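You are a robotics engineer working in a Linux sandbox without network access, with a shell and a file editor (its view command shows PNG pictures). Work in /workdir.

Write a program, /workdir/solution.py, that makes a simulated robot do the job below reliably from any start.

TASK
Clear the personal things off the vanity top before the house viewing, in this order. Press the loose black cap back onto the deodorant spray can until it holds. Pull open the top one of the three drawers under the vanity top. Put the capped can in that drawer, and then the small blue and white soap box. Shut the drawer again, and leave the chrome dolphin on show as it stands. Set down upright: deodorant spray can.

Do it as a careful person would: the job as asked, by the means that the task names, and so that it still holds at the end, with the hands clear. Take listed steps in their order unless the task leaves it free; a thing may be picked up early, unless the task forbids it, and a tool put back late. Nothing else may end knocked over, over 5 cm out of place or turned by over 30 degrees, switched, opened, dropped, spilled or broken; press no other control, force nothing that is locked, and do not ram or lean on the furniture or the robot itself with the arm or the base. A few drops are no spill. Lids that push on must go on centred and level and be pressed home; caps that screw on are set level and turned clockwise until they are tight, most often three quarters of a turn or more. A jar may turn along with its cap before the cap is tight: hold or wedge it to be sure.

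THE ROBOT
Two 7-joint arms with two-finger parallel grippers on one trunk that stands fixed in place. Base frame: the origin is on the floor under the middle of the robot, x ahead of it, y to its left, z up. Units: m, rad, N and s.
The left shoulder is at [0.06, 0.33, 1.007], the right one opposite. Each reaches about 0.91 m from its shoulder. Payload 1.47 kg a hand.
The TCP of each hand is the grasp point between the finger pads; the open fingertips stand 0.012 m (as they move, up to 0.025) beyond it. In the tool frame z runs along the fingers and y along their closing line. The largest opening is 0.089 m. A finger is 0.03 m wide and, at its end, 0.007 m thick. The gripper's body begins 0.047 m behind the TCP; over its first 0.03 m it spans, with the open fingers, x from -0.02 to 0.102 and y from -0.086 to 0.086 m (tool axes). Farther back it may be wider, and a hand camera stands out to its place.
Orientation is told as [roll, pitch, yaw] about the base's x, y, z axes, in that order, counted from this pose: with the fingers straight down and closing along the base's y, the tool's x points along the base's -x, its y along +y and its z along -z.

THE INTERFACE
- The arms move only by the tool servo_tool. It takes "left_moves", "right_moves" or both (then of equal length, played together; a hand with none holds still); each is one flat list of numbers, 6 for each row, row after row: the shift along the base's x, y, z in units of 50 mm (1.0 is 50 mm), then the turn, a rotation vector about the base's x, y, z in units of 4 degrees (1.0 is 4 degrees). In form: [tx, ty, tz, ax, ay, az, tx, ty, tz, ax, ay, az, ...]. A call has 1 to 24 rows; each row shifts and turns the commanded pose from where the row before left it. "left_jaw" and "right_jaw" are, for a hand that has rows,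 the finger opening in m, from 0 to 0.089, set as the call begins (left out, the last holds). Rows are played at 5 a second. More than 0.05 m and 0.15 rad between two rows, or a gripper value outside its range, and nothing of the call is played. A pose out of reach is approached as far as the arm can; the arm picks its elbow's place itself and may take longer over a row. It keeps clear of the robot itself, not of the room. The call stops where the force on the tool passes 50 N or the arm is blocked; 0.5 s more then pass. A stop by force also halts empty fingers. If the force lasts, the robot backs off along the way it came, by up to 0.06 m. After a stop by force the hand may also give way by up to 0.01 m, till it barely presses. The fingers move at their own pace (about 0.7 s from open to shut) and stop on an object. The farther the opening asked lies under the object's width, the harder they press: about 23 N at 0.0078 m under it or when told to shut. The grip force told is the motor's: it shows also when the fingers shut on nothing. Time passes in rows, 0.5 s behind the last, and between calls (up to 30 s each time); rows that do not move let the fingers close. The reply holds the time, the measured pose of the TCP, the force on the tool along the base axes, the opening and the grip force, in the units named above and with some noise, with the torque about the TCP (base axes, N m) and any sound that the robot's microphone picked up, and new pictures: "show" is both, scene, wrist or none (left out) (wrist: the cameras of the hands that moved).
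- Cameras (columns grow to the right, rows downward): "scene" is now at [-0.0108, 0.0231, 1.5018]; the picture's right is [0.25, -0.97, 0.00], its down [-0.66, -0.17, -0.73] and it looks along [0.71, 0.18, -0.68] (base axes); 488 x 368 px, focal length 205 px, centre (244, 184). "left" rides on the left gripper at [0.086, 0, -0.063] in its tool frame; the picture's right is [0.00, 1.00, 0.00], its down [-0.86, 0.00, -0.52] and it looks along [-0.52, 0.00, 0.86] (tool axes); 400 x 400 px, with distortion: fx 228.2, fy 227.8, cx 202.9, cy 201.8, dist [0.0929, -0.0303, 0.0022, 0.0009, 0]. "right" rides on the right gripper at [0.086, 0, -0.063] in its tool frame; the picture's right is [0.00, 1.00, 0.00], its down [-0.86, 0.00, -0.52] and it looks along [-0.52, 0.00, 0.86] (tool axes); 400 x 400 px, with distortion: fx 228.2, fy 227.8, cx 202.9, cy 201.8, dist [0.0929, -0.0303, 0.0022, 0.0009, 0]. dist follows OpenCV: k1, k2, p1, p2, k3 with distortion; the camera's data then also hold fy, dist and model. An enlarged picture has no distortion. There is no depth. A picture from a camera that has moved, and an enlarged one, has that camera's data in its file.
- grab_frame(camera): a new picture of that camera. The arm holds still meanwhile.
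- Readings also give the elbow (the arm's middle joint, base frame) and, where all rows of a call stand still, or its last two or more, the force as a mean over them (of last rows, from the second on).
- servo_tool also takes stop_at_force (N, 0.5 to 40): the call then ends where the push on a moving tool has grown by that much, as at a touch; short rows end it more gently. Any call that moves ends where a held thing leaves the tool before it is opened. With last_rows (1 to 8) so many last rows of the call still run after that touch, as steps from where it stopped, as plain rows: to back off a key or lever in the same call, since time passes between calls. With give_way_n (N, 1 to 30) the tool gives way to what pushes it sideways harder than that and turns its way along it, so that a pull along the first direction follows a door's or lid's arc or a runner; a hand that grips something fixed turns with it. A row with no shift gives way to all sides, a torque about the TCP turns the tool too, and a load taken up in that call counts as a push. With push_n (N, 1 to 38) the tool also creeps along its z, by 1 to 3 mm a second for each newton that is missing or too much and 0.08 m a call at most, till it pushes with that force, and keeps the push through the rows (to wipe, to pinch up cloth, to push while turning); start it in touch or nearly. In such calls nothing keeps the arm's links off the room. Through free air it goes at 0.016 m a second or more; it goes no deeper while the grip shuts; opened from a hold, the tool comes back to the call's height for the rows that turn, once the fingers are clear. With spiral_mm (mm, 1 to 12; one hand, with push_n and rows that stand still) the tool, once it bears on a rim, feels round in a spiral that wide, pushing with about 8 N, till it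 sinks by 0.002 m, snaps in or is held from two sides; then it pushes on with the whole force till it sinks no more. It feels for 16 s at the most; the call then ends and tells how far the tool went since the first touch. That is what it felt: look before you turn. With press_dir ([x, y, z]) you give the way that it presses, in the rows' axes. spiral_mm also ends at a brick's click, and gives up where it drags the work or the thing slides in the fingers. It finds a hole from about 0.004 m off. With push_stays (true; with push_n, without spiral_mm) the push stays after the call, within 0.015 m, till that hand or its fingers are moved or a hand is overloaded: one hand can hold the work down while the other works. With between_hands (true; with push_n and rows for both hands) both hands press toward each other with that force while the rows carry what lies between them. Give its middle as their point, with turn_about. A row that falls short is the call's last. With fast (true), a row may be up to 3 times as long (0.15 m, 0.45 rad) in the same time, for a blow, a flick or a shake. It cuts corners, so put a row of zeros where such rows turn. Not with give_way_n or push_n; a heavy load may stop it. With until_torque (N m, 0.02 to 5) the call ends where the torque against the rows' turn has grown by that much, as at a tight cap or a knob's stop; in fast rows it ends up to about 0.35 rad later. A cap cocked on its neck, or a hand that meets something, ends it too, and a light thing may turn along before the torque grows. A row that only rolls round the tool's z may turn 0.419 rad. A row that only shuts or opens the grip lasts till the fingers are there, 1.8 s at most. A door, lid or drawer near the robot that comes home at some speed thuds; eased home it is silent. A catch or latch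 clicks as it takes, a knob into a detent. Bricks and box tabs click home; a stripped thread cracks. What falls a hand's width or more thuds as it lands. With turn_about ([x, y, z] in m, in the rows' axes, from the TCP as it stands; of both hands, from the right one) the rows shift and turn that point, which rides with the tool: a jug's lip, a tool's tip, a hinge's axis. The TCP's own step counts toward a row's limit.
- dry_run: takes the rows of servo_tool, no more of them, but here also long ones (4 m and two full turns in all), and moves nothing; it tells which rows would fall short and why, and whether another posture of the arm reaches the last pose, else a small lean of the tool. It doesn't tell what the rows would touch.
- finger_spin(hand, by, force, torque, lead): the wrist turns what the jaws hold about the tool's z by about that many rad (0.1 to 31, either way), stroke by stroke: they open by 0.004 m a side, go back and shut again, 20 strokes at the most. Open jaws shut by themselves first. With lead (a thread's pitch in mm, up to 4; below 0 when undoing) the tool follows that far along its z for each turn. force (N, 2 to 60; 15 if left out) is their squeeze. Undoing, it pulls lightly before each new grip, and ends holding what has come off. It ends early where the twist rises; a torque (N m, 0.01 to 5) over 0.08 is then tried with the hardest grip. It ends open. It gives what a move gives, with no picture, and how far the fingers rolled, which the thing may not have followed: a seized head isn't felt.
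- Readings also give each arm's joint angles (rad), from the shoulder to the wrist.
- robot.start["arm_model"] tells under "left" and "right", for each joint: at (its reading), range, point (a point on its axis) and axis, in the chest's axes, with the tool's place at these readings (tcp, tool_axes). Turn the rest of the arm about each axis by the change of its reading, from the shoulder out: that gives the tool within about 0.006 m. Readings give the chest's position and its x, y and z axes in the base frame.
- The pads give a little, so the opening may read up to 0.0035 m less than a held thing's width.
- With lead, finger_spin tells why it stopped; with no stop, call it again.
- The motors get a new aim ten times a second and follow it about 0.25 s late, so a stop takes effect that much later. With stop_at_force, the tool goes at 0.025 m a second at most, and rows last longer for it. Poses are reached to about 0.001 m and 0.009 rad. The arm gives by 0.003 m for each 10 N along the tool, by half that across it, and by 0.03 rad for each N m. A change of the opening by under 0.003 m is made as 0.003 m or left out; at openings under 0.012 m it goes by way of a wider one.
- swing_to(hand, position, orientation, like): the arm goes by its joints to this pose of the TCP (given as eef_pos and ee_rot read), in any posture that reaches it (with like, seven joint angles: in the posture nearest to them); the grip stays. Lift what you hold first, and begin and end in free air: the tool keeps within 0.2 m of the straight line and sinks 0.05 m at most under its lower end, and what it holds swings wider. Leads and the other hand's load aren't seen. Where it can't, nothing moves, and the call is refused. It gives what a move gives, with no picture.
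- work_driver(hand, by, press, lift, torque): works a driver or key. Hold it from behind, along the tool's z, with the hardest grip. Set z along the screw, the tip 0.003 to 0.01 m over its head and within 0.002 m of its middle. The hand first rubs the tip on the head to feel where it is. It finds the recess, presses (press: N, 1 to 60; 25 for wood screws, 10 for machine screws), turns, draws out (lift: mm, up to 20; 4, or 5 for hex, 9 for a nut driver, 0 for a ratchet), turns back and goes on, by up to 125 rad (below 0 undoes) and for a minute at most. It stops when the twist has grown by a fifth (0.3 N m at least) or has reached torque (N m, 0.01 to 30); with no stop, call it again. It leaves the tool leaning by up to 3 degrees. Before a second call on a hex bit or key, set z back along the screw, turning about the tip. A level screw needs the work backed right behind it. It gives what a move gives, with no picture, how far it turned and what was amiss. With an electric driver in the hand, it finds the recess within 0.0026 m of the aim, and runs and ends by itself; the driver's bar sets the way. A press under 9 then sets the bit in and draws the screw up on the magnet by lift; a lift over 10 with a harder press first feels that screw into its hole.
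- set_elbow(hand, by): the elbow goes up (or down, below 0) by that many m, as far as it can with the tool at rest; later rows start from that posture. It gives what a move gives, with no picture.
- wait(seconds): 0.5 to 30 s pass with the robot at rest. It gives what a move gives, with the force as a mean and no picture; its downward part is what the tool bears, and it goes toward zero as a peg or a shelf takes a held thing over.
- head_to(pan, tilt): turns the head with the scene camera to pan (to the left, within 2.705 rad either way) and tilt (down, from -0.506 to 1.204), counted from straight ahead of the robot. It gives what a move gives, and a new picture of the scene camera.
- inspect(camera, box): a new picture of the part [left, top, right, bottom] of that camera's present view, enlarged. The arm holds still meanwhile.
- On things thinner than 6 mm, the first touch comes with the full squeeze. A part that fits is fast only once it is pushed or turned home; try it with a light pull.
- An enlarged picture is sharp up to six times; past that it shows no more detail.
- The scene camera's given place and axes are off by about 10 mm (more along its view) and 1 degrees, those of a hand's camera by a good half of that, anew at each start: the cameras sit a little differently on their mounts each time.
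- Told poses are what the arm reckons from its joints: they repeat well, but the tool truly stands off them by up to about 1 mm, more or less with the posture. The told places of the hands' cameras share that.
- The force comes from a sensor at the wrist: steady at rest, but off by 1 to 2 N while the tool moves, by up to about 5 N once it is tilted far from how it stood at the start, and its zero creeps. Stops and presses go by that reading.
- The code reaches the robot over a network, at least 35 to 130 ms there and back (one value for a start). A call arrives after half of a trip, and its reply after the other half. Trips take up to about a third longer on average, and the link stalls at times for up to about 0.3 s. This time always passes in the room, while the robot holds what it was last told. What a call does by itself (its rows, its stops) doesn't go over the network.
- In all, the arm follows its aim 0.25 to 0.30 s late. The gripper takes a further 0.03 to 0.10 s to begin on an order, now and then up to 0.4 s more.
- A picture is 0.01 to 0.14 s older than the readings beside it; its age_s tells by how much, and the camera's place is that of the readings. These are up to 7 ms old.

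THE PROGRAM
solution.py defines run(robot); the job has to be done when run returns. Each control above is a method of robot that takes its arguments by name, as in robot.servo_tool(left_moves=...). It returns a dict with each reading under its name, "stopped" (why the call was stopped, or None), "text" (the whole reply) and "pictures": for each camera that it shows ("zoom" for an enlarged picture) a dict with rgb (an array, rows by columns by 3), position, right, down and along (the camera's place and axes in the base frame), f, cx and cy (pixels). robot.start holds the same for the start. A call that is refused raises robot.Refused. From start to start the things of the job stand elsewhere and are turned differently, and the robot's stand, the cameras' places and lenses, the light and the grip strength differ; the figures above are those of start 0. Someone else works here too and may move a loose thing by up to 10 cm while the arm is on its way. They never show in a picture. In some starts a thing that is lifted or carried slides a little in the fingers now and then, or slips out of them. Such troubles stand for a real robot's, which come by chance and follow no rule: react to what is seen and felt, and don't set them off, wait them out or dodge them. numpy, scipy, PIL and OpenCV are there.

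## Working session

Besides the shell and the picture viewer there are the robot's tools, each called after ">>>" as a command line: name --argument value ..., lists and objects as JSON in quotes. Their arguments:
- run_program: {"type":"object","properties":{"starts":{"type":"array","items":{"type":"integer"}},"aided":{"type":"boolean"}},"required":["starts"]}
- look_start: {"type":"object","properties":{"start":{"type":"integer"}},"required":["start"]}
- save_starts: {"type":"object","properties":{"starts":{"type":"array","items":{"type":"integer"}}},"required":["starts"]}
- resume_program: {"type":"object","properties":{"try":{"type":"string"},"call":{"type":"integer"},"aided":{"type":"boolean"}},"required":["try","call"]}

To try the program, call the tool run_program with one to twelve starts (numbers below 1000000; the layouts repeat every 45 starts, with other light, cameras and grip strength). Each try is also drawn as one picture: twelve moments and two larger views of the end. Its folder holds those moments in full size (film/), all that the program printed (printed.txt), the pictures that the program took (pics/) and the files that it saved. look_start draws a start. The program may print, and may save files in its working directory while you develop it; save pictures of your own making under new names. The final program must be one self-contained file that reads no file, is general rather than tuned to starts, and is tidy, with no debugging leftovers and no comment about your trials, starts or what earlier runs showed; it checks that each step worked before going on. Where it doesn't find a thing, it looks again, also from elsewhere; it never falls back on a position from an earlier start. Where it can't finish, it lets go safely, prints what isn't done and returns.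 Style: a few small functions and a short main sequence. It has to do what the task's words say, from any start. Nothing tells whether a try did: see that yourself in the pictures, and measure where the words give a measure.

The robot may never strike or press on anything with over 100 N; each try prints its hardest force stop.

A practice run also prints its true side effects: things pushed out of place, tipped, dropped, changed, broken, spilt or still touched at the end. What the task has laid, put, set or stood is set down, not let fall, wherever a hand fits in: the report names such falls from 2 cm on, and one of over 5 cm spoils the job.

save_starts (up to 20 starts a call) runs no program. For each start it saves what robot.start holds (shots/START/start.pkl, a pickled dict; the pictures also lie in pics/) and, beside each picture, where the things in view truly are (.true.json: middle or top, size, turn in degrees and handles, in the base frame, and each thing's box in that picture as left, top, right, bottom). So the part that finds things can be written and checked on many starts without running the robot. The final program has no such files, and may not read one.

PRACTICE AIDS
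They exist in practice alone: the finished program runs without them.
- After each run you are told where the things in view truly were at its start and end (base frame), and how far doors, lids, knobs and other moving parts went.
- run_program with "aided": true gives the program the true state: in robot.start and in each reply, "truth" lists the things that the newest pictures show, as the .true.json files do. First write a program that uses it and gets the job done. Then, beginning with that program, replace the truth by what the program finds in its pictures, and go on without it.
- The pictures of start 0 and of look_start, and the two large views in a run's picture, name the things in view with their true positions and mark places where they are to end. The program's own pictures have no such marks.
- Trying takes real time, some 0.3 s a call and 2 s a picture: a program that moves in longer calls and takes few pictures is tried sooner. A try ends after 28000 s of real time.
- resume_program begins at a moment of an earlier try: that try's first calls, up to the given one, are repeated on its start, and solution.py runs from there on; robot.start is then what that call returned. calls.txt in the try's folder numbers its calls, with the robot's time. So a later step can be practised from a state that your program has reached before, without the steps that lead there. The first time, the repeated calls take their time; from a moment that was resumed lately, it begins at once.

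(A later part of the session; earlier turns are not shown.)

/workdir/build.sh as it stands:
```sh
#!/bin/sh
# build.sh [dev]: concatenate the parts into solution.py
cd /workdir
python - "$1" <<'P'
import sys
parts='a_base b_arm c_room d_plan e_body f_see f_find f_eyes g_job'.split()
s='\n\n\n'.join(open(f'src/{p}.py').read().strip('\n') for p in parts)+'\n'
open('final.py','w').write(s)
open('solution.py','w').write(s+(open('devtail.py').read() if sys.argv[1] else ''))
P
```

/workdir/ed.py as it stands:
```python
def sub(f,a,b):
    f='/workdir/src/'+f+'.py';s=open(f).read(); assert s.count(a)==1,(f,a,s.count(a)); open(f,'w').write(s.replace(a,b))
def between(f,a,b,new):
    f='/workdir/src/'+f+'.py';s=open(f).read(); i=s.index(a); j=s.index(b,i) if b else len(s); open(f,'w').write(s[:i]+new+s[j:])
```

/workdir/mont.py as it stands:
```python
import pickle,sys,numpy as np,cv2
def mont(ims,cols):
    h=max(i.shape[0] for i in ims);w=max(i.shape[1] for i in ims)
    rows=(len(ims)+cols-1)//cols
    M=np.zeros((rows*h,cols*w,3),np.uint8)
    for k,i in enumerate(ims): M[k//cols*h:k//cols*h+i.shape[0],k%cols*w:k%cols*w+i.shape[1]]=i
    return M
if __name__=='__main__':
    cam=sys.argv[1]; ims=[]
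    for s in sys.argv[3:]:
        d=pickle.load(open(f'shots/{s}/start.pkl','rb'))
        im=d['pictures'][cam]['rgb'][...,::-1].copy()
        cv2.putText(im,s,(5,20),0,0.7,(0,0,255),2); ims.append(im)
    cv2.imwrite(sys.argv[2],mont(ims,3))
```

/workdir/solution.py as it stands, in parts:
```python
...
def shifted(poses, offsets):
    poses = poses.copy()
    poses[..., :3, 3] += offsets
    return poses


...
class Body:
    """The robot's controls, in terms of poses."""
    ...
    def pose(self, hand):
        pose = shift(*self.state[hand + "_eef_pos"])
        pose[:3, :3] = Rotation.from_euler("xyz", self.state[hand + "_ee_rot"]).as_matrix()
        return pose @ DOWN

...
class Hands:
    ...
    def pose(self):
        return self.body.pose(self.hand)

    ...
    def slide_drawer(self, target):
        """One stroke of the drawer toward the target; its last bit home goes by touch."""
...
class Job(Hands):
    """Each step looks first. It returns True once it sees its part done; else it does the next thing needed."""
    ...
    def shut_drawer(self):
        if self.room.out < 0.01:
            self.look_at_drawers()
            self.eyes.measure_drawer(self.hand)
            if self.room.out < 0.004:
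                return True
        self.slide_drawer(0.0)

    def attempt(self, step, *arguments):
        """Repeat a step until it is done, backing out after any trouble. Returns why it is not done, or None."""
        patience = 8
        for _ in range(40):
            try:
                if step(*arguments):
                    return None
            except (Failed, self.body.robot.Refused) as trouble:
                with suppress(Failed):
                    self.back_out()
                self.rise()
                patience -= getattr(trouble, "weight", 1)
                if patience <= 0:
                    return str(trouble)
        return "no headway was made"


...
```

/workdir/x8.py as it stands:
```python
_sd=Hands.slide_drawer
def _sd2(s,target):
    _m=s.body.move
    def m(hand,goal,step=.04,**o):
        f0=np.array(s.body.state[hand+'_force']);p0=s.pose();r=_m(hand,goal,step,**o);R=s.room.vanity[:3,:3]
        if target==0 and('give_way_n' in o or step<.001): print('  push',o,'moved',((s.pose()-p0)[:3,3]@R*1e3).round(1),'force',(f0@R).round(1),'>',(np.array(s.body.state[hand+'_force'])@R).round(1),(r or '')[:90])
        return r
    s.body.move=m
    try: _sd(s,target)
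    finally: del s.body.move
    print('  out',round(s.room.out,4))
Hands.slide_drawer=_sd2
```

```bash
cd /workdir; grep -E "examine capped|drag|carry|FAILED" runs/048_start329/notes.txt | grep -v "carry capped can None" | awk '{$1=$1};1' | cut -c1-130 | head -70
```

```text
524 #2 examine capped can -> capped can [-0.087 -0.093 0.598] -0.0 0.82 err [3. 6.] tilt 90
539 #3 examine capped can -> capped can [-0.087 -0.092 0.597] 0.0 0.76 err [4. 6.] tilt 90
539 drag capped can ('right', 151.0, [-0.8])
623 #7 examine capped can -> capped can [-0.088 -0.072 0.596] -0.0 0.8 err [3. 6.] tilt 90
636 #8 examine capped can -> capped can [-0.087 -0.072 0.594] -0.0 0.75 err [3. 6.] tilt 90
636 drag capped can ('left', 156.8, [0.8])
669 FAILED the fingers did not meet the capped can
706 #12 examine capped can -> capped can [-0.084 -0.072 0.596] -0.0 0.8 err [2. 6.] tilt 90
706 drag capped can ('left', 161.3, [0.8])
738 FAILED the fingers did not meet the capped can
777 #16 examine capped can -> capped can [-0.079 -0.072 0.596] -0.0 0.79 err [2. 6.] tilt 90
777 drag capped can ('left', 156.6, [0.5])
853 #20 examine capped can -> capped can [-0.079 -0.051 0.595] -0.0 0.8 err [3. 6.] tilt 90
869 #21 examine capped can -> capped can [-0.079 -0.05 0.593] -0.0 0.69 err [3. 7.] tilt 90
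869 drag capped can ('right', 161.2, [0.5])
963 #25 examine capped can -> capped can [-0.087 -0.04 0.595] -0.0 0.79 err [3. 6.] tilt 90
981 #26 examine capped can -> capped can [-0.087 -0.039 0.593] -0.0 0.68 err [3. 7.] tilt 90
981 drag capped can ('left', 160.8, [0.5])
1063 #31 examine capped can -> capped can [-0.091 -0.021 0.595] -0.0 0.79 err [3. 6.] tilt 90
1080 #32 examine capped can -> capped can [-0.092 -0.02 0.596] -0.0 0.57 err [4. 7.] tilt 90
1080 drag capped can ('right', 160.9, [-0.5])
1174 #36 examine capped can -> capped can [-0.094 -0.005 0.595] -0.0 0.78 err [3. 5.] tilt 90
1192 drag capped can ('right', 160.7, [0.5])
1290 #41 examine capped can -> capped can [-0.097 0.012 0.595] -0.0 0.77 err [4. 5.] tilt 90
1304 FAILED a move fell short
1335 #44 examine capped can -> capped can [-0.097 0.013 0.596] -0.0 0.78 err [4. 5.] tilt 90
1335 drag capped can ('right', 160.9, [-0.3])
1433 #48 examine capped can -> capped can [-0.099 -0.006 0.595] -0.0 0.78 err [4. 5.] tilt 90
1450 drag capped can ('right', 161.0, [-0.3])
1541 #53 examine capped can -> capped can [-0.094 -0.023 0.595] -0.0 0.8 err [4. 5.] tilt 90
1555 #54 examine capped can -> capped can [-0.094 -0.022 0.593] -0.0 0.67 err [4. 6.] tilt 90
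1555 drag capped can ('right', 161.0, [-0.3])
1642 #58 examine capped can -> capped can [-0.099 -0.044 0.595] -0.0 0.79 err [3. 6.] tilt 90
1658 #59 examine capped can -> capped can [-0.099 -0.042 0.593] -0.0 0.71 err [4. 6.] tilt 90
1658 drag capped can ('right', 157.0, [-0.5])
1745 #63 examine capped can -> capped can [-0.099 -0.044 0.596] -0.0 0.79 err [4. 5.] tilt 90
1745 drag capped can ('right', 156.6, [-0.3])
1833 #67 examine capped can -> capped can [-0.102 -0.026 0.595] -0.0 0.8 err [4. 5.] tilt 90
1848 #68 examine capped can -> capped can [-0.102 -0.024 0.593] -0.0 0.63 err [5. 6.] tilt 90
1848 drag capped can ('right', 148.1, [-0.3])
1936 #72 examine capped can -> capped can [-0.1 -0.005 0.595] -0.0 0.8 err [4. 5.] tilt 90
1951 drag capped can ('right', 161.4, [-0.3])
2046 #78 examine capped can -> capped can [-0.093 -0.004 0.595] -0.0 0.81 err [4. 5.] tilt 90
2046 drag capped can ('right', 204.1, [-0.5])
2130 #83 examine capped can -> capped can [-0.089 0.014 0.595] -0.0 0.82 err [3. 5.] tilt 90
2146 drag capped can ('right', 161.0, [0.5])
2244 #88 examine capped can -> capped can [-0.096 -0.006 0.595] -0.0 0.82 err [3. 5.] tilt 90
2260 drag capped can ('right', 209.0, [-0.3])
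2350 #93 examine capped can -> capped can [-0.101 -0.024 0.595] -0.0 0.81 err [3. 5.] tilt 90
2366 #94 examine capped can -> capped can [-0.101 -0.023 0.593] -0.0 0.62 err [4. 6.] tilt 90
2366 drag capped can ('right', 167.6, [-0.3])
2453 #99 examine capped can -> capped can [-0.09 -0.04 0.595] -0.0 0.82 err [4. 5.] tilt 90
2470 #100 examine capped can -> capped can [-0.089 -0.039 0.593] -0.0 0.78 err [5. 5.] tilt 90
2470 drag capped can ('right', 161.2, [-0.3])
2550 #105 examine capped can -> capped can [-0.096 -0.059 0.595] -0.0 0.82 err [4. 6.] tilt 90
2566 #106 examine capped can -> capped can [-0.096 -0.058 0.593] -0.0 0.78 err [5. 6.] tilt 90
2566 drag capped can ('right', 158.2, [-0.3])
2646 #111 examine capped can -> capped can [-0.09 -0.037 0.595] -0.0 0.81 err [3. 5.] tilt 90
2662 #112 examine capped can -> capped can [-0.089 -0.036 0.593] -0.0 0.78 err [4. 6.] tilt 90
2662 drag capped can ('right', 161.9, [0.5])
2741 #117 examine capped can -> capped can [-0.093 -0.038 0.596] -0.0 0.81 err [3. 5.] tilt 90
2741 drag capped can ('right', 174.0, [-0.5])
2809 #120 examine capped can -> capped can [-0.081 -0.05 0.598] 0.0 0.69 err [4. 7.] tilt 90
2830 #121 examine capped can -> capped can [-0.08 -0.05 0.597] 0.0 0.76 err [5. 6.] tilt 90
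2830 drag capped can ('left', 161.5, [0.8])
2875 #124 examine capped can -> capped can [-0.089 -0.072 0.596] -0.0 0.67 err [4. 6.] tilt 90
2894 #125 examine capped can -> capped can [-0.089 -0.071 0.594] -0.0 0.78 err [4. 6.] tilt 90
2894 drag capped can ('right', 162.2, [0.5])
2973 #130 examine capped can -> capped can [-0.095 -0.073 0.597] -0.0 0.81 err [4. 5.] tilt 90
2973 drag capped can ('right', 159.2, [0.8])
```

```bash
cd /workdir && python - <<'E'
from ed import *
sub('g_job','for _ in range(40):','for _ in range(30):')
E
cat > x10.py <<'E'
def _run(robot):
    J=Job(robot);J.attempt(J.find_drawers);_m=Body.move;cut=[]
    def m(s,hand,goal,step=.04,**o):
        if step<.001 and cut: cut.pop();goal=shifted(s.pose(hand),.006*J.room.vanity[:3,0])
        return _m(s,hand,goal,step,**o)
    Body.move=m
    for n in (1,2):
        J.slide_drawer(.1);cut[:]=[1]*n;print('cut',n)
        for _ in range(4):
            if J.shut_drawer(): print('shut, measured',J.room.out);break
E
./build.sh dev; cat x8.py x10.py >> solution.py
```

```text
(no output)
```

>>> run_program --starts '[333]' --aided true

```text
start 333: the program ran to its end; ended at 165 s after 74 calls; force stops 0; side effects: none; picture: runs/049_start333/film.png
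truly, at the start (base frame, m): deodorant can middle [0.806, -0.139, 0.927], turned 13.0 degrees; vanity top drawer middle [0.743, 0.01, 0.638], slid to 0.0 (shut 0.0, open 0.293); soap box middle [0.775, 0.174, 0.867], turned 21.0 degrees
truly, at the end (base frame, m): deodorant can middle [0.806, -0.139, 0.927], turned 13.0 degrees; vanity top drawer middle [0.743, 0.01, 0.638], slid to 0.0004 (shut 0.0, open 0.293); soap box middle [0.775, 0.174, 0.867], turned 21.0 degrees
truly, parts that move: vanity top drawer slides from 0 (shut) to 293 (open) mm: 0 at the start, 0 to 99 on the way, 0.4 at the end; vanity middle drawer slides from 0 (shut) to 293 (open) mm: 0 at the start, 0 to 0 on the way, 0 at the end
  out 0.0988
cut 1
  push {'give_way_n': 5} moved [85.8  0.1 -0.4] force [1.  2.3 0.2] > [-3.3  1.7  0.5] 
  push {'stop_at_force': 5} moved [4.9 0.  0.1] force [-3.3  1.7  0.5] > [-2.   2.4 -0.3] 
  push {'stop_at_force': 8} moved [ 7.8  0.1 -0.2] force [-2.   2.4 -0.3] > [-1.6  1.4 -0.1] stopped in row 20 (right hand): the force on the tool changed by as much as was asked; the
  out 0.0003
shut, measured 1.734723475976807e-17
  out 0.099
cut 2
  push {'give_way_n': 5} moved [87.1  0.1 -0.3] force [ 0.  -0.2 -0.2] > [-2.2 -1.  -0.3] 
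  push {'stop_at_force': 5} moved [ 5.4 -0.1  0.1] force [-2.2 -1.  -0.3] > [-2.8 -1.  -0.1] 
  push {'stop_at_force': 8} moved [5.2 0.1 0. ] force [-2.8 -1.  -0.1] > [-2.1 -0.7  0. ] 
  out 0.0013
shut, measured -0.0009999999999999835
 t 164.6 pics 6 real 118
```

```bash
cd /workdir && ./build.sh && cmp solution.py final.py && cp solution.py keep_clean3.py && awk 'length>114' solution.py | wc -l; grep -nE "pickle|open\(|truth|development" solution.py; diff keep_clean2.py solution.py
```

```text
0
1642,1643c1642,1644
<         if target == 0 and room.out + room.pulled(first, self.pose()) < 0.02:
<             self.move(shift(*0.03 * room.vanity[:3, 0]) @ self.pose(), 0.0006, stop_at_force=5)
---
>         for force in (5, 8) if target == 0 else ():
>             if 0.002 < room.out + room.pulled(first, self.pose()) < 0.02:
>                 self.move(shift(*0.03 * room.vanity[:3, 0]) @ self.pose(), 0.0006, stop_at_force=force)
1684c1685
<         for tilt in (0.55, 0.8):
---
>         for tilt in (0.55, 0.3, 0.8):
1809c1810
<             if self.room.out < 0.01:
---
>             if self.room.out < 0.004:
1816c1817
<         for _ in range(40):
---
>         for _ in range(30):
```

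>>> run_program --starts '[336,337,338,339,340,341,342,343,344,345,346,347]'

```text
start 336: the program ran to its end; ended at 686 s after 294 calls; force stops 0; side effects: none; picture: runs/050_start336/film.png
truly, at the start (base frame, m): deodorant can middle [0.629, 0.043, 0.927], turned -69.0 degrees; vanity top drawer middle [0.743, 0.06, 0.638], slid to 0.0 (shut 0.0, open 0.293); soap box middle [0.799, 0.044, 0.867], turned -60.0 degrees
truly, at the end (base frame, m): deodorant can middle [0.699, -0.047, 0.673], turned -142.0 degrees; vanity top drawer middle [0.743, 0.06, 0.638], slid to -0.0 (shut 0.0, open 0.293); soap box middle [0.741, 0.134, 0.613], turned 105.0 degrees
truly, parts that move: vanity top drawer slides from 0 (shut) to 293 (open) mm: 0 at the start, 0 to 276.5 on the way, -0 at the end; side basin cold tap turns from 0 (shut) to 90 (open) degrees: 0 at the start, 0 to 0 on the way, 0 at the end; vanity middle drawer slides from 0 (shut) to 293 (open) mm: 0 at the start, 0 to 0 on the way, 0 at the end; side basin right door turns from 0 (shut) to 100 (open) degrees: 0 at the start, 0 to 0 on the way, 0 at the end

start 337: the program ran to its end; ended at 630 s after 262 calls; force stops 0; side effects: none; picture: runs/050_start337/film.png
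truly, at the start (base frame, m): deodorant can middle [0.907, -0.164, 0.927], turned 58.0 degrees; vanity top drawer middle [0.693, 0.01, 0.638], slid to 0.0 (shut 0.0, open 0.293); soap box middle [0.886, 0.045, 0.867], turned 50.0 degrees
truly, at the end (base frame, m): vanity top drawer middle [0.693, 0.01, 0.638], slid to -0.0 (shut 0.0, open 0.293); soap box middle [0.69, 0.084, 0.613], turned 30.0 degrees
truly, parts that move: vanity top drawer slides from 0 (shut) to 293 (open) mm: 0 at the start, 0 to 274.7 on the way, -0 at the end; vanity middle drawer slides from 0 (shut) to 293 (open) mm: 0 at the start, 0 to 0 on the way, 0 at the end; side basin cold tap turns from 0 (shut) to 90 (open) degrees: 0 at the start, 0 to 0 on the way, 0 at the end; side basin hot tap turns from 0 (shut) to 90 (open) degrees: 0 at the start, 0 to 0 on the way, 0 at the end; side basin right door turns from 0 (shut) to 100 (open) degrees: 0 at the start, 0 to 0 on the way, 0 at the end

start 338: the program ran to its end; ended at 575 s after 229 calls; force stops 0; side effects: none; picture: runs/050_start338/film.png
truly, at the start (base frame, m): deodorant can middle [0.814, 0.017, 0.927], turned 33.0 degrees; vanity top drawer middle [0.743, 0.06, 0.638], slid to 0.0 (shut 0.0, open 0.293); soap box middle [0.796, 0.219, 0.867], turned -140.0 degrees
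truly, at the end (base frame, m): deodorant can middle [0.702, -0.045, 0.673], turned -57.0 degrees; vanity top drawer middle [0.743, 0.06, 0.638], slid to -0.0 (shut 0.0, open 0.293); soap box middle [0.742, 0.138, 0.613], turned -75.0 degrees
truly, parts that move: vanity top drawer slides from 0 (shut) to 293 (open) mm: 0 at the start, 0 to 275.2 on the way, -0 at the end; side basin cold tap turns from 0 (shut) to 90 (open) degrees: 0 at the start, 0 to 0 on the way, 0 at the end; vanity middle drawer slides from 0 (shut) to 293 (open) mm: 0 at the start, 0 to 0 on the way, 0 at the end; side basin right door turns from 0 (shut) to 100 (open) degrees: 0 at the start, 0 to 0 on the way, 0 at the end

start 339: the program ran to its end; ended at 454 s after 136 calls; force stops 0; side effects: deodorant/cap on the floor; picture: runs/050_start339/film.png
truly, at the start (base frame, m): deodorant can middle [0.649, -0.221, 0.927], turned -69.0 degrees; vanity top drawer middle [0.693, 0.06, 0.638], slid to 0.0 (shut 0.0, open 0.293); soap box middle [0.679, 0.046, 0.867], turned 169.0 degrees; window basin hot tap middle [0.305, -0.878, 0.919], turned to 0.0 degrees (shut 0.0, open 90.0)
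truly, at the end (base frame, m): deodorant can middle [0.649, -0.221, 0.927], turned -69.0 degrees; vanity top drawer middle [0.693, 0.06, 0.638], slid to 0.0 (shut 0.0, open 0.293); soap box middle [0.679, 0.046, 0.867], turned 169.0 degrees
truly, parts that move: vanity top drawer slides from 0 (shut) to 293 (open) mm: 0 at the start, 0 to 0 on the way, 0 at the end; window basin hot tap turns from 0 (shut) to 90 (open) degrees: 0 at the start, 0 to 0 on the way, 0 at the end
Not done (not found: cap): cap the can, open the drawer, put the can in, put the soap box in

start 340: the program ran to its end; ended at 1056 s after 424 calls; force stops 0; side effects: none; picture: runs/050_start340/film.png
truly, at the start (base frame, m): deodorant can middle [0.632, -0.013, 0.927], turned -16.0 degrees; vanity top drawer middle [0.743, 0.01, 0.638], slid to 0.0 (shut 0.0, open 0.293); soap box middle [0.888, 0.069, 0.867], turned 117.0 degrees
truly, at the end (base frame, m): deodorant can middle [0.618, -0.122, 0.673], turned -72.0 degrees; vanity top drawer middle [0.65, 0.01, 0.638], slid to 0.0932 (shut 0.0, open 0.293); vanity top drawer top [0.71, 0.01, 0.596], turned -90.0 degrees; soap box middle [0.658, 0.067, 0.613], turned 78.0 degrees; lid middle [0.618, -0.122, 0.74], turned 139.0 degrees
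truly, parts that move: vanity top drawer slides from 0 (shut) to 293 (open) mm: 0 at the start, 0 to 275 on the way, 93.2 at the end; window basin cold tap turns from 0 (shut) to 90 (open) degrees: 0 at the start, 0 to 0 on the way, 0 at the end; window basin hot tap turns from 0 (shut) to 90 (open) degrees: 0 at the start, 0 to 0 on the way, 0 at the end; side basin cold tap turns from 0 (shut) to 90 (open) degrees: 0 at the start, 0 to 0 on the way, 0 at the end; vanity middle drawer slides from 0 (shut) to 293 (open) mm: 0 at the start, 0 to 0 on the way, 0 at the end; side basin right door turns from 0 (shut) to 100 (open) degrees: 0 at the start, 0 to 0 on the way, 0 at the end
Not done (the fingers did not close on the drawer): shut the drawer

start 341: the program ran to its end; ended at 855 s after 351 calls; force stops 0; side effects: none; picture: runs/050_start341/film.png
truly, at the start (base frame, m): deodorant can middle [0.7, -0.013, 0.927], turned -58.0 degrees; vanity top drawer middle [0.743, 0.06, 0.638], slid to 0.0 (shut 0.0, open 0.293); soap box middle [0.887, 0.173, 0.867], turned 87.0 degrees
truly, at the end (base frame, m): deodorant can middle [0.702, -0.044, 0.673], turned -133.0 degrees; vanity top drawer middle [0.743, 0.06, 0.638], slid to -0.0 (shut 0.0, open 0.293); soap box middle [0.743, 0.135, 0.613], turned 120.0 degrees
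truly, parts that move: vanity top drawer slides from 0 (shut) to 293 (open) mm: 0 at the start, 0 to 274.6 on the way, -0 at the end; side basin cold tap turns from 0 (shut) to 90 (open) degrees: 0 at the start, 0 to 0 on the way, 0 at the end; vanity middle drawer slides from 0 (shut) to 293 (open) mm: 0 at the start, 0 to 0 on the way, 0 at the end; side basin right door turns from 0 (shut) to 100 (open) degrees: 0 at the start, 0 to 0 on the way, 0 at the end

start 342: the program ran to its end; ended at 503 s after 161 calls; force stops 0; side effects: none; picture: runs/050_start342/film.png
truly, at the start (base frame, m): deodorant can middle [0.739, -0.056, 0.927], turned 93.0 degrees; vanity top drawer middle [0.793, 0.06, 0.638], slid to 0.0 (shut 0.0, open 0.293); soap box middle [0.89, 0.107, 0.867], turned 65.0 degrees
truly, at the end (base frame, m): deodorant can middle [0.739, -0.056, 0.927], turned 93.0 degrees; vanity top drawer middle [0.793, 0.06, 0.638], slid to 0.0 (shut 0.0, open 0.293); soap box middle [0.89, 0.107, 0.867], turned 65.0 degrees; lid middle [0.74, -0.069, 1.001], turned -169.0 degrees
truly, parts that move: vanity top drawer slides from 0 (shut) to 293 (open) mm: 0 at the start, 0 to 0 on the way, 0 at the end
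Not done (not found: can): cap the can, open the drawer, put the can in, put the soap box in

start 343: the program ran to its end; ended at 635 s after 257 calls; force stops 0; side effects: none; picture: runs/050_start343/film.png
truly, at the start (base frame, m): deodorant can middle [0.595, -0.658, 0.927], turned 82.0 degrees; vanity top drawer middle [0.532, -0.518, 0.638], slid to 0.0 (shut 0.0, open 0.293); soap box middle [0.743, -0.521, 0.867], turned 124.0 degrees; lid middle [0.375, -0.658, 0.871], turned 135.0 degrees
truly, at the end (base frame, m): vanity top drawer middle [0.532, -0.518, 0.638], slid to -0.0 (shut 0.0, open 0.293); soap box middle [0.503, -0.404, 0.867], turned 135.0 degrees
truly, parts that move: vanity top drawer slides from 0 (shut) to 293 (open) mm: 0 at the start, 0 to 152.2 on the way, -0 at the end; vanity middle drawer slides from 0 (shut) to 293 (open) mm: 0 at the start, 0 to 0 on the way, 0 at the end; side basin right door turns from 0 (shut) to 100 (open) degrees: 0 at the start, 0 to 0 on the way, 0 at the end; side basin cold tap turns from 0 (shut) to 90 (open) degrees: 0 at the start, 0 to 0 on the way, 0 at the end
Not done (the hand does not fit into the drawer with the soap box): put the soap box in

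start 344: the program ran to its end; ended at 670 s after 271 calls; force stops 0; side effects: none; picture: runs/050_start344/film.png
truly, at the start (base frame, m): deodorant can middle [0.645, -0.18, 0.927], turned -88.0 degrees; vanity top drawer middle [0.743, 0.01, 0.638], slid to 0.0 (shut 0.0, open 0.293); soap box middle [0.658, -0.044, 0.867], turned 76.0 degrees
truly, at the end (base frame, m): deodorant can middle [0.702, -0.095, 0.673], turned -144.0 degrees; vanity top drawer middle [0.743, 0.01, 0.638], slid to -0.0 (shut 0.0, open 0.293); soap box middle [0.745, 0.083, 0.613], turned 120.0 degrees
truly, parts that move: vanity top drawer slides from 0 (shut) to 293 (open) mm: 0 at the start, 0 to 273.2 on the way, -0 at the end; side basin cold tap turns from 0 (shut) to 90 (open) degrees: 0 at the start, 0 to 0 on the way, 0 at the end; side basin hot tap turns from 0 (shut) to 90 (open) degrees: 0 at the start, 0 to 0 on the way, 0 at the end; vanity middle drawer slides from 0 (shut) to 293 (open) mm: 0 at the start, 0 to 0 on the way, 0 at the end; side basin right door turns from 0 (shut) to 100 (open) degrees: 0 at the start, 0 to 0 on the way, 0 at the end

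start 345: the program ran to its end; ended at 492 s after 201 calls; force stops 0; side effects: none; picture: runs/050_start345/film.png
truly, at the start (base frame, m): deodorant can middle [0.679, -0.216, 0.927], turned -174.0 degrees; vanity top drawer middle [0.643, 0.06, 0.638], slid to 0.0 (shut 0.0, open 0.293); soap box middle [0.827, -0.038, 0.867], turned 176.0 degrees
truly, at the end (base frame, m): deodorant can middle [0.602, -0.044, 0.673], turned -70.0 degrees; vanity top drawer middle [0.643, 0.06, 0.638], slid to -0.0 (shut 0.0, open 0.293); soap box middle [0.702, 0.136, 0.613], turned 135.0 degrees
truly, parts that move: vanity top drawer slides from 0 (shut) to 293 (open) mm: 0 at the start, 0 to 274.7 on the way, -0 at the end; side basin cold tap turns from 0 (shut) to 90 (open) degrees: 0 at the start, 0 to 0 on the way, 0 at the end; vanity middle drawer slides from 0 (shut) to 293 (open) mm: 0 at the start, 0 to 0 on the way, 0 at the end; side basin right door turns from 0 (shut) to 100 (open) degrees: 0 at the start, 0 to 0 on the way, 0 at the end

start 346: the program ran to its end; ended at 626 s after 257 calls; force stops 0; side effects: none; picture: runs/050_start346/film.png
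truly, at the start (base frame, m): deodorant can middle [0.638, -0.003, 0.927], turned 109.0 degrees; vanity top drawer middle [0.693, 0.06, 0.638], slid to 0.0 (shut 0.0, open 0.293); soap box middle [0.877, 0.171, 0.867], turned -150.0 degrees; lid middle [0.68, -0.15, 0.871], turned 180.0 degrees
truly, at the end (base frame, m): deodorant can middle [0.652, -0.045, 0.673], turned 34.0 degrees; vanity top drawer middle [0.693, 0.06, 0.638], slid to -0.0 (shut 0.0, open 0.293); soap box middle [0.711, 0.134, 0.613], turned -135.0 degrees
truly, parts that move: vanity top drawer slides from 0 (shut) to 293 (open) mm: 0 at the start, 0 to 274.8 on the way, -0 at the end; vanity middle drawer slides from 0 (shut) to 293 (open) mm: 0 at the start, 0 to 0 on the way, 0 at the end; side basin hot tap turns from 0 (shut) to 90 (open) degrees: 0 at the start, 0 to 0 on the way, 0 at the end; side basin cold tap turns from 0 (shut) to 90 (open) degrees: 0 at the start, 0 to 0 on the way, 0 at the end; side basin right door turns from 0 (shut) to 100 (open) degrees: 0 at the start, 0 to 0 on the way, 0 at the end

start 347: the program ran to its end; ended at 574 s after 222 calls; force stops 0; side effects: none; picture: runs/050_start347/film.png
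truly, at the start (base frame, m): deodorant can middle [0.633, 0.236, 0.927], turned 63.0 degrees; vanity top drawer middle [0.693, 0.06, 0.638], slid to 0.0 (shut 0.0, open 0.293); soap box middle [0.738, -0.028, 0.867], turned 27.0 degrees
truly, at the end (base frame, m): deodorant can middle [0.651, -0.044, 0.673], turned -27.0 degrees; vanity top drawer middle [0.693, 0.06, 0.638], slid to -0.0 (shut 0.0, open 0.293)
truly, parts that move: vanity top drawer slides from 0 (shut) to 293 (open) mm: 0 at the start, 0 to 275.6 on the way, -0 at the end; side basin cold tap turns from 0 (shut) to 90 (open) degrees: 0 at the start, 0 to 0 on the way, 0 at the end; vanity middle drawer slides from 0 (shut) to 293 (open) mm: 0 at the start, 0 to 0 on the way, 0 at the end; side basin right door turns from 0 (shut) to 100 (open) degrees: 0 at the start, 0 to 0 on the way, 0 at the end
```

```bash
cd /workdir; python - <<'E'
import cv2,numpy as np,glob
from mont import mont
ims=[]
for s,a,b in ((339,7,19),(342,7,25)):
    for f in sorted(glob.glob(f'/workdir/runs/050_start{s}/pics/*.png'))[a:b]:
        im=cv2.resize(cv2.imread(f),(256,256),interpolation=cv2.INTER_AREA);cv2.putText(im,f"{s} {f.split('/')[-1][:3]}",(3,14),0,.5,(0,0,255));ims.append(im)
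cv2.imwrite('/workdir/v/a.png',mont(ims,6))
E
for s in 339 342; do head -70 runs/050_start$s/calls.txt | tail -45| awk '{if(p)printf "%s:%s%.1f ", $1,substr($4,1,2), $2-p; p=$2}'; echo; done; tail -150 runs/050_start340/calls.txt | awk '{if(p)printf "%s:%s%.1f ", $1,substr($4,1,2), $2-p; p=$2}'
```

```text
27:se1.9 28:in0.1 29:se1.6 30:se1.6 31:in0.1 32:se3.2 33:in0.1 34:se1.7 35:se1.1 36:se2.4 37:se2.1 38:sw2.7 39:sw2.4 40:se2.0 41:se1.0 42:in0.1 43:in0.1 44:in14.3 45:in14.9 46:in4.7 47:sw2.3 48:sw2.6 49:sw1.9 50:sw1.9 51:sw2.5 52:se2.0 53:se0.9 54:in0.1 55:in0.1 56:in15.5 57:in15.5 58:in3.9 59:sw2.9 60:sw1.6 61:sw2.9 62:sw2.1 63:se1.2 64:se1.0 65:in0.0 66:in0.2 67:in14.5 68:in16.5 69:in3.1 70:se1.1 
27:sw2.4 28:se1.2 29:se2.1 30:in0.1 31:se1.6 32:se1.6 33:in0.1 34:se3.2 35:in0.1 36:se1.5 37:se1.2 38:se2.4 39:se1.6 40:in0.0 41:se2.2 42:se1.5 43:se3.6 44:se1.2 45:se1.4 46:se1.8 47:in0.0 48:se2.2 49:se1.6 50:se3.5 51:se1.2 52:se2.6 53:se0.7 54:se1.9 55:se1.5 56:se1.6 57:sw2.2 58:sw2.1 59:se1.4 60:se1.0 61:in0.0 62:in0.1 63:in26.9 64:in3.8 65:in1.2 66:sw2.2 67:sw2.5 68:sw2.5 69:sw1.8 70:sw2.5 
276:in0.1 277:se1.9 278:se1.9 279:in0.1 280:se1.8 281:se3.1 282:sw1.9 283:sw1.8 284:sw2.1 285:sw2.8 286:sw2.3 287:se1.2 288:se2.5 289:in0.2 290:in3.0 291:se3.9 292:sw1.9 293:sw2.6 294:sw1.8 295:sw2.6 296:sw2.0 297:sw2.6 298:sw2.0 299:se2.3 300:se1.1 301:in0.1 302:in0.2 303:in12.6 304:in1.3 305:sw12.1 306:sw2.6 307:sw1.8 308:sw3.2 309:sw3.3 310:se1.2 311:se2.9 312:se1.1 313:in0.2 314:se1.8 315:se1.9 316:in0.1 317:se3.5 318:in0.2 319:se2.1 320:se1.2 321:se1.3 322:se3.1 323:se3.0 324:se1.4 325:se3.9 326:sw4.1 327:se1.9 328:se2.5 329:se1.1 330:in0.1 331:in3.3 332:in5.6 333:se3.4 334:sw2.0 335:sw1.9 336:sw1.8 337:sw2.6 338:sw2.7 339:sw2.6 340:sw2.0 341:se2.3 342:se3.1 343:se2.7 344:se1.8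 345:se4.1 346:se1.7 347:se1.5 348:se3.1 349:sw2.4 350:sw2.2 351:sw2.5 352:sw2.8 353:sw1.9 354:sw1.9 355:sw2.0 356:se1.7 357:se3.7 358:se2.3 359:se1.3 360:se5.1 361:sw1.8 362:se1.3 363:se3.6 364:se2.7 365:se1.3 366:se5.1 367:sw3.2 368:sw2.0 369:sw2.6 370:sw2.0 371:sw2.7 372:sw1.9 373:sw1.9 374:sw2.0 375:se1.3 376:se3.8 377:se3.0 378:se1.2 379:se1.8 380:se1.9 381:se1.6 382:se5.1 383:sw1.7 384:se1.3 385:se3.7 386:se1.1 387:se3.1 388:se1.7 389:se1.6 390:se1.7 391:se5.1 392:sw1.7 393:se1.3 394:se3.7 395:se1.0 396:se3.1 397:se1.7 398:se1.9 399:se2.3 400:se5.1 401:sw1.4 402:se1.3 403:se3.8 404:se3.0 405:se1.7 406:se1.6 407:se1.5 408:se5.1 409:sw1.5 410:se1.2 411:se3.7 412:se3.1 413:se1.9 414:se1.7 415:se1.5 416:se5.1 417:sw1.8 418:se1.3 419:se3.7 420:se3.0 421:se1.9 422:se1.7 423:se1.5 424:se5.0 
```

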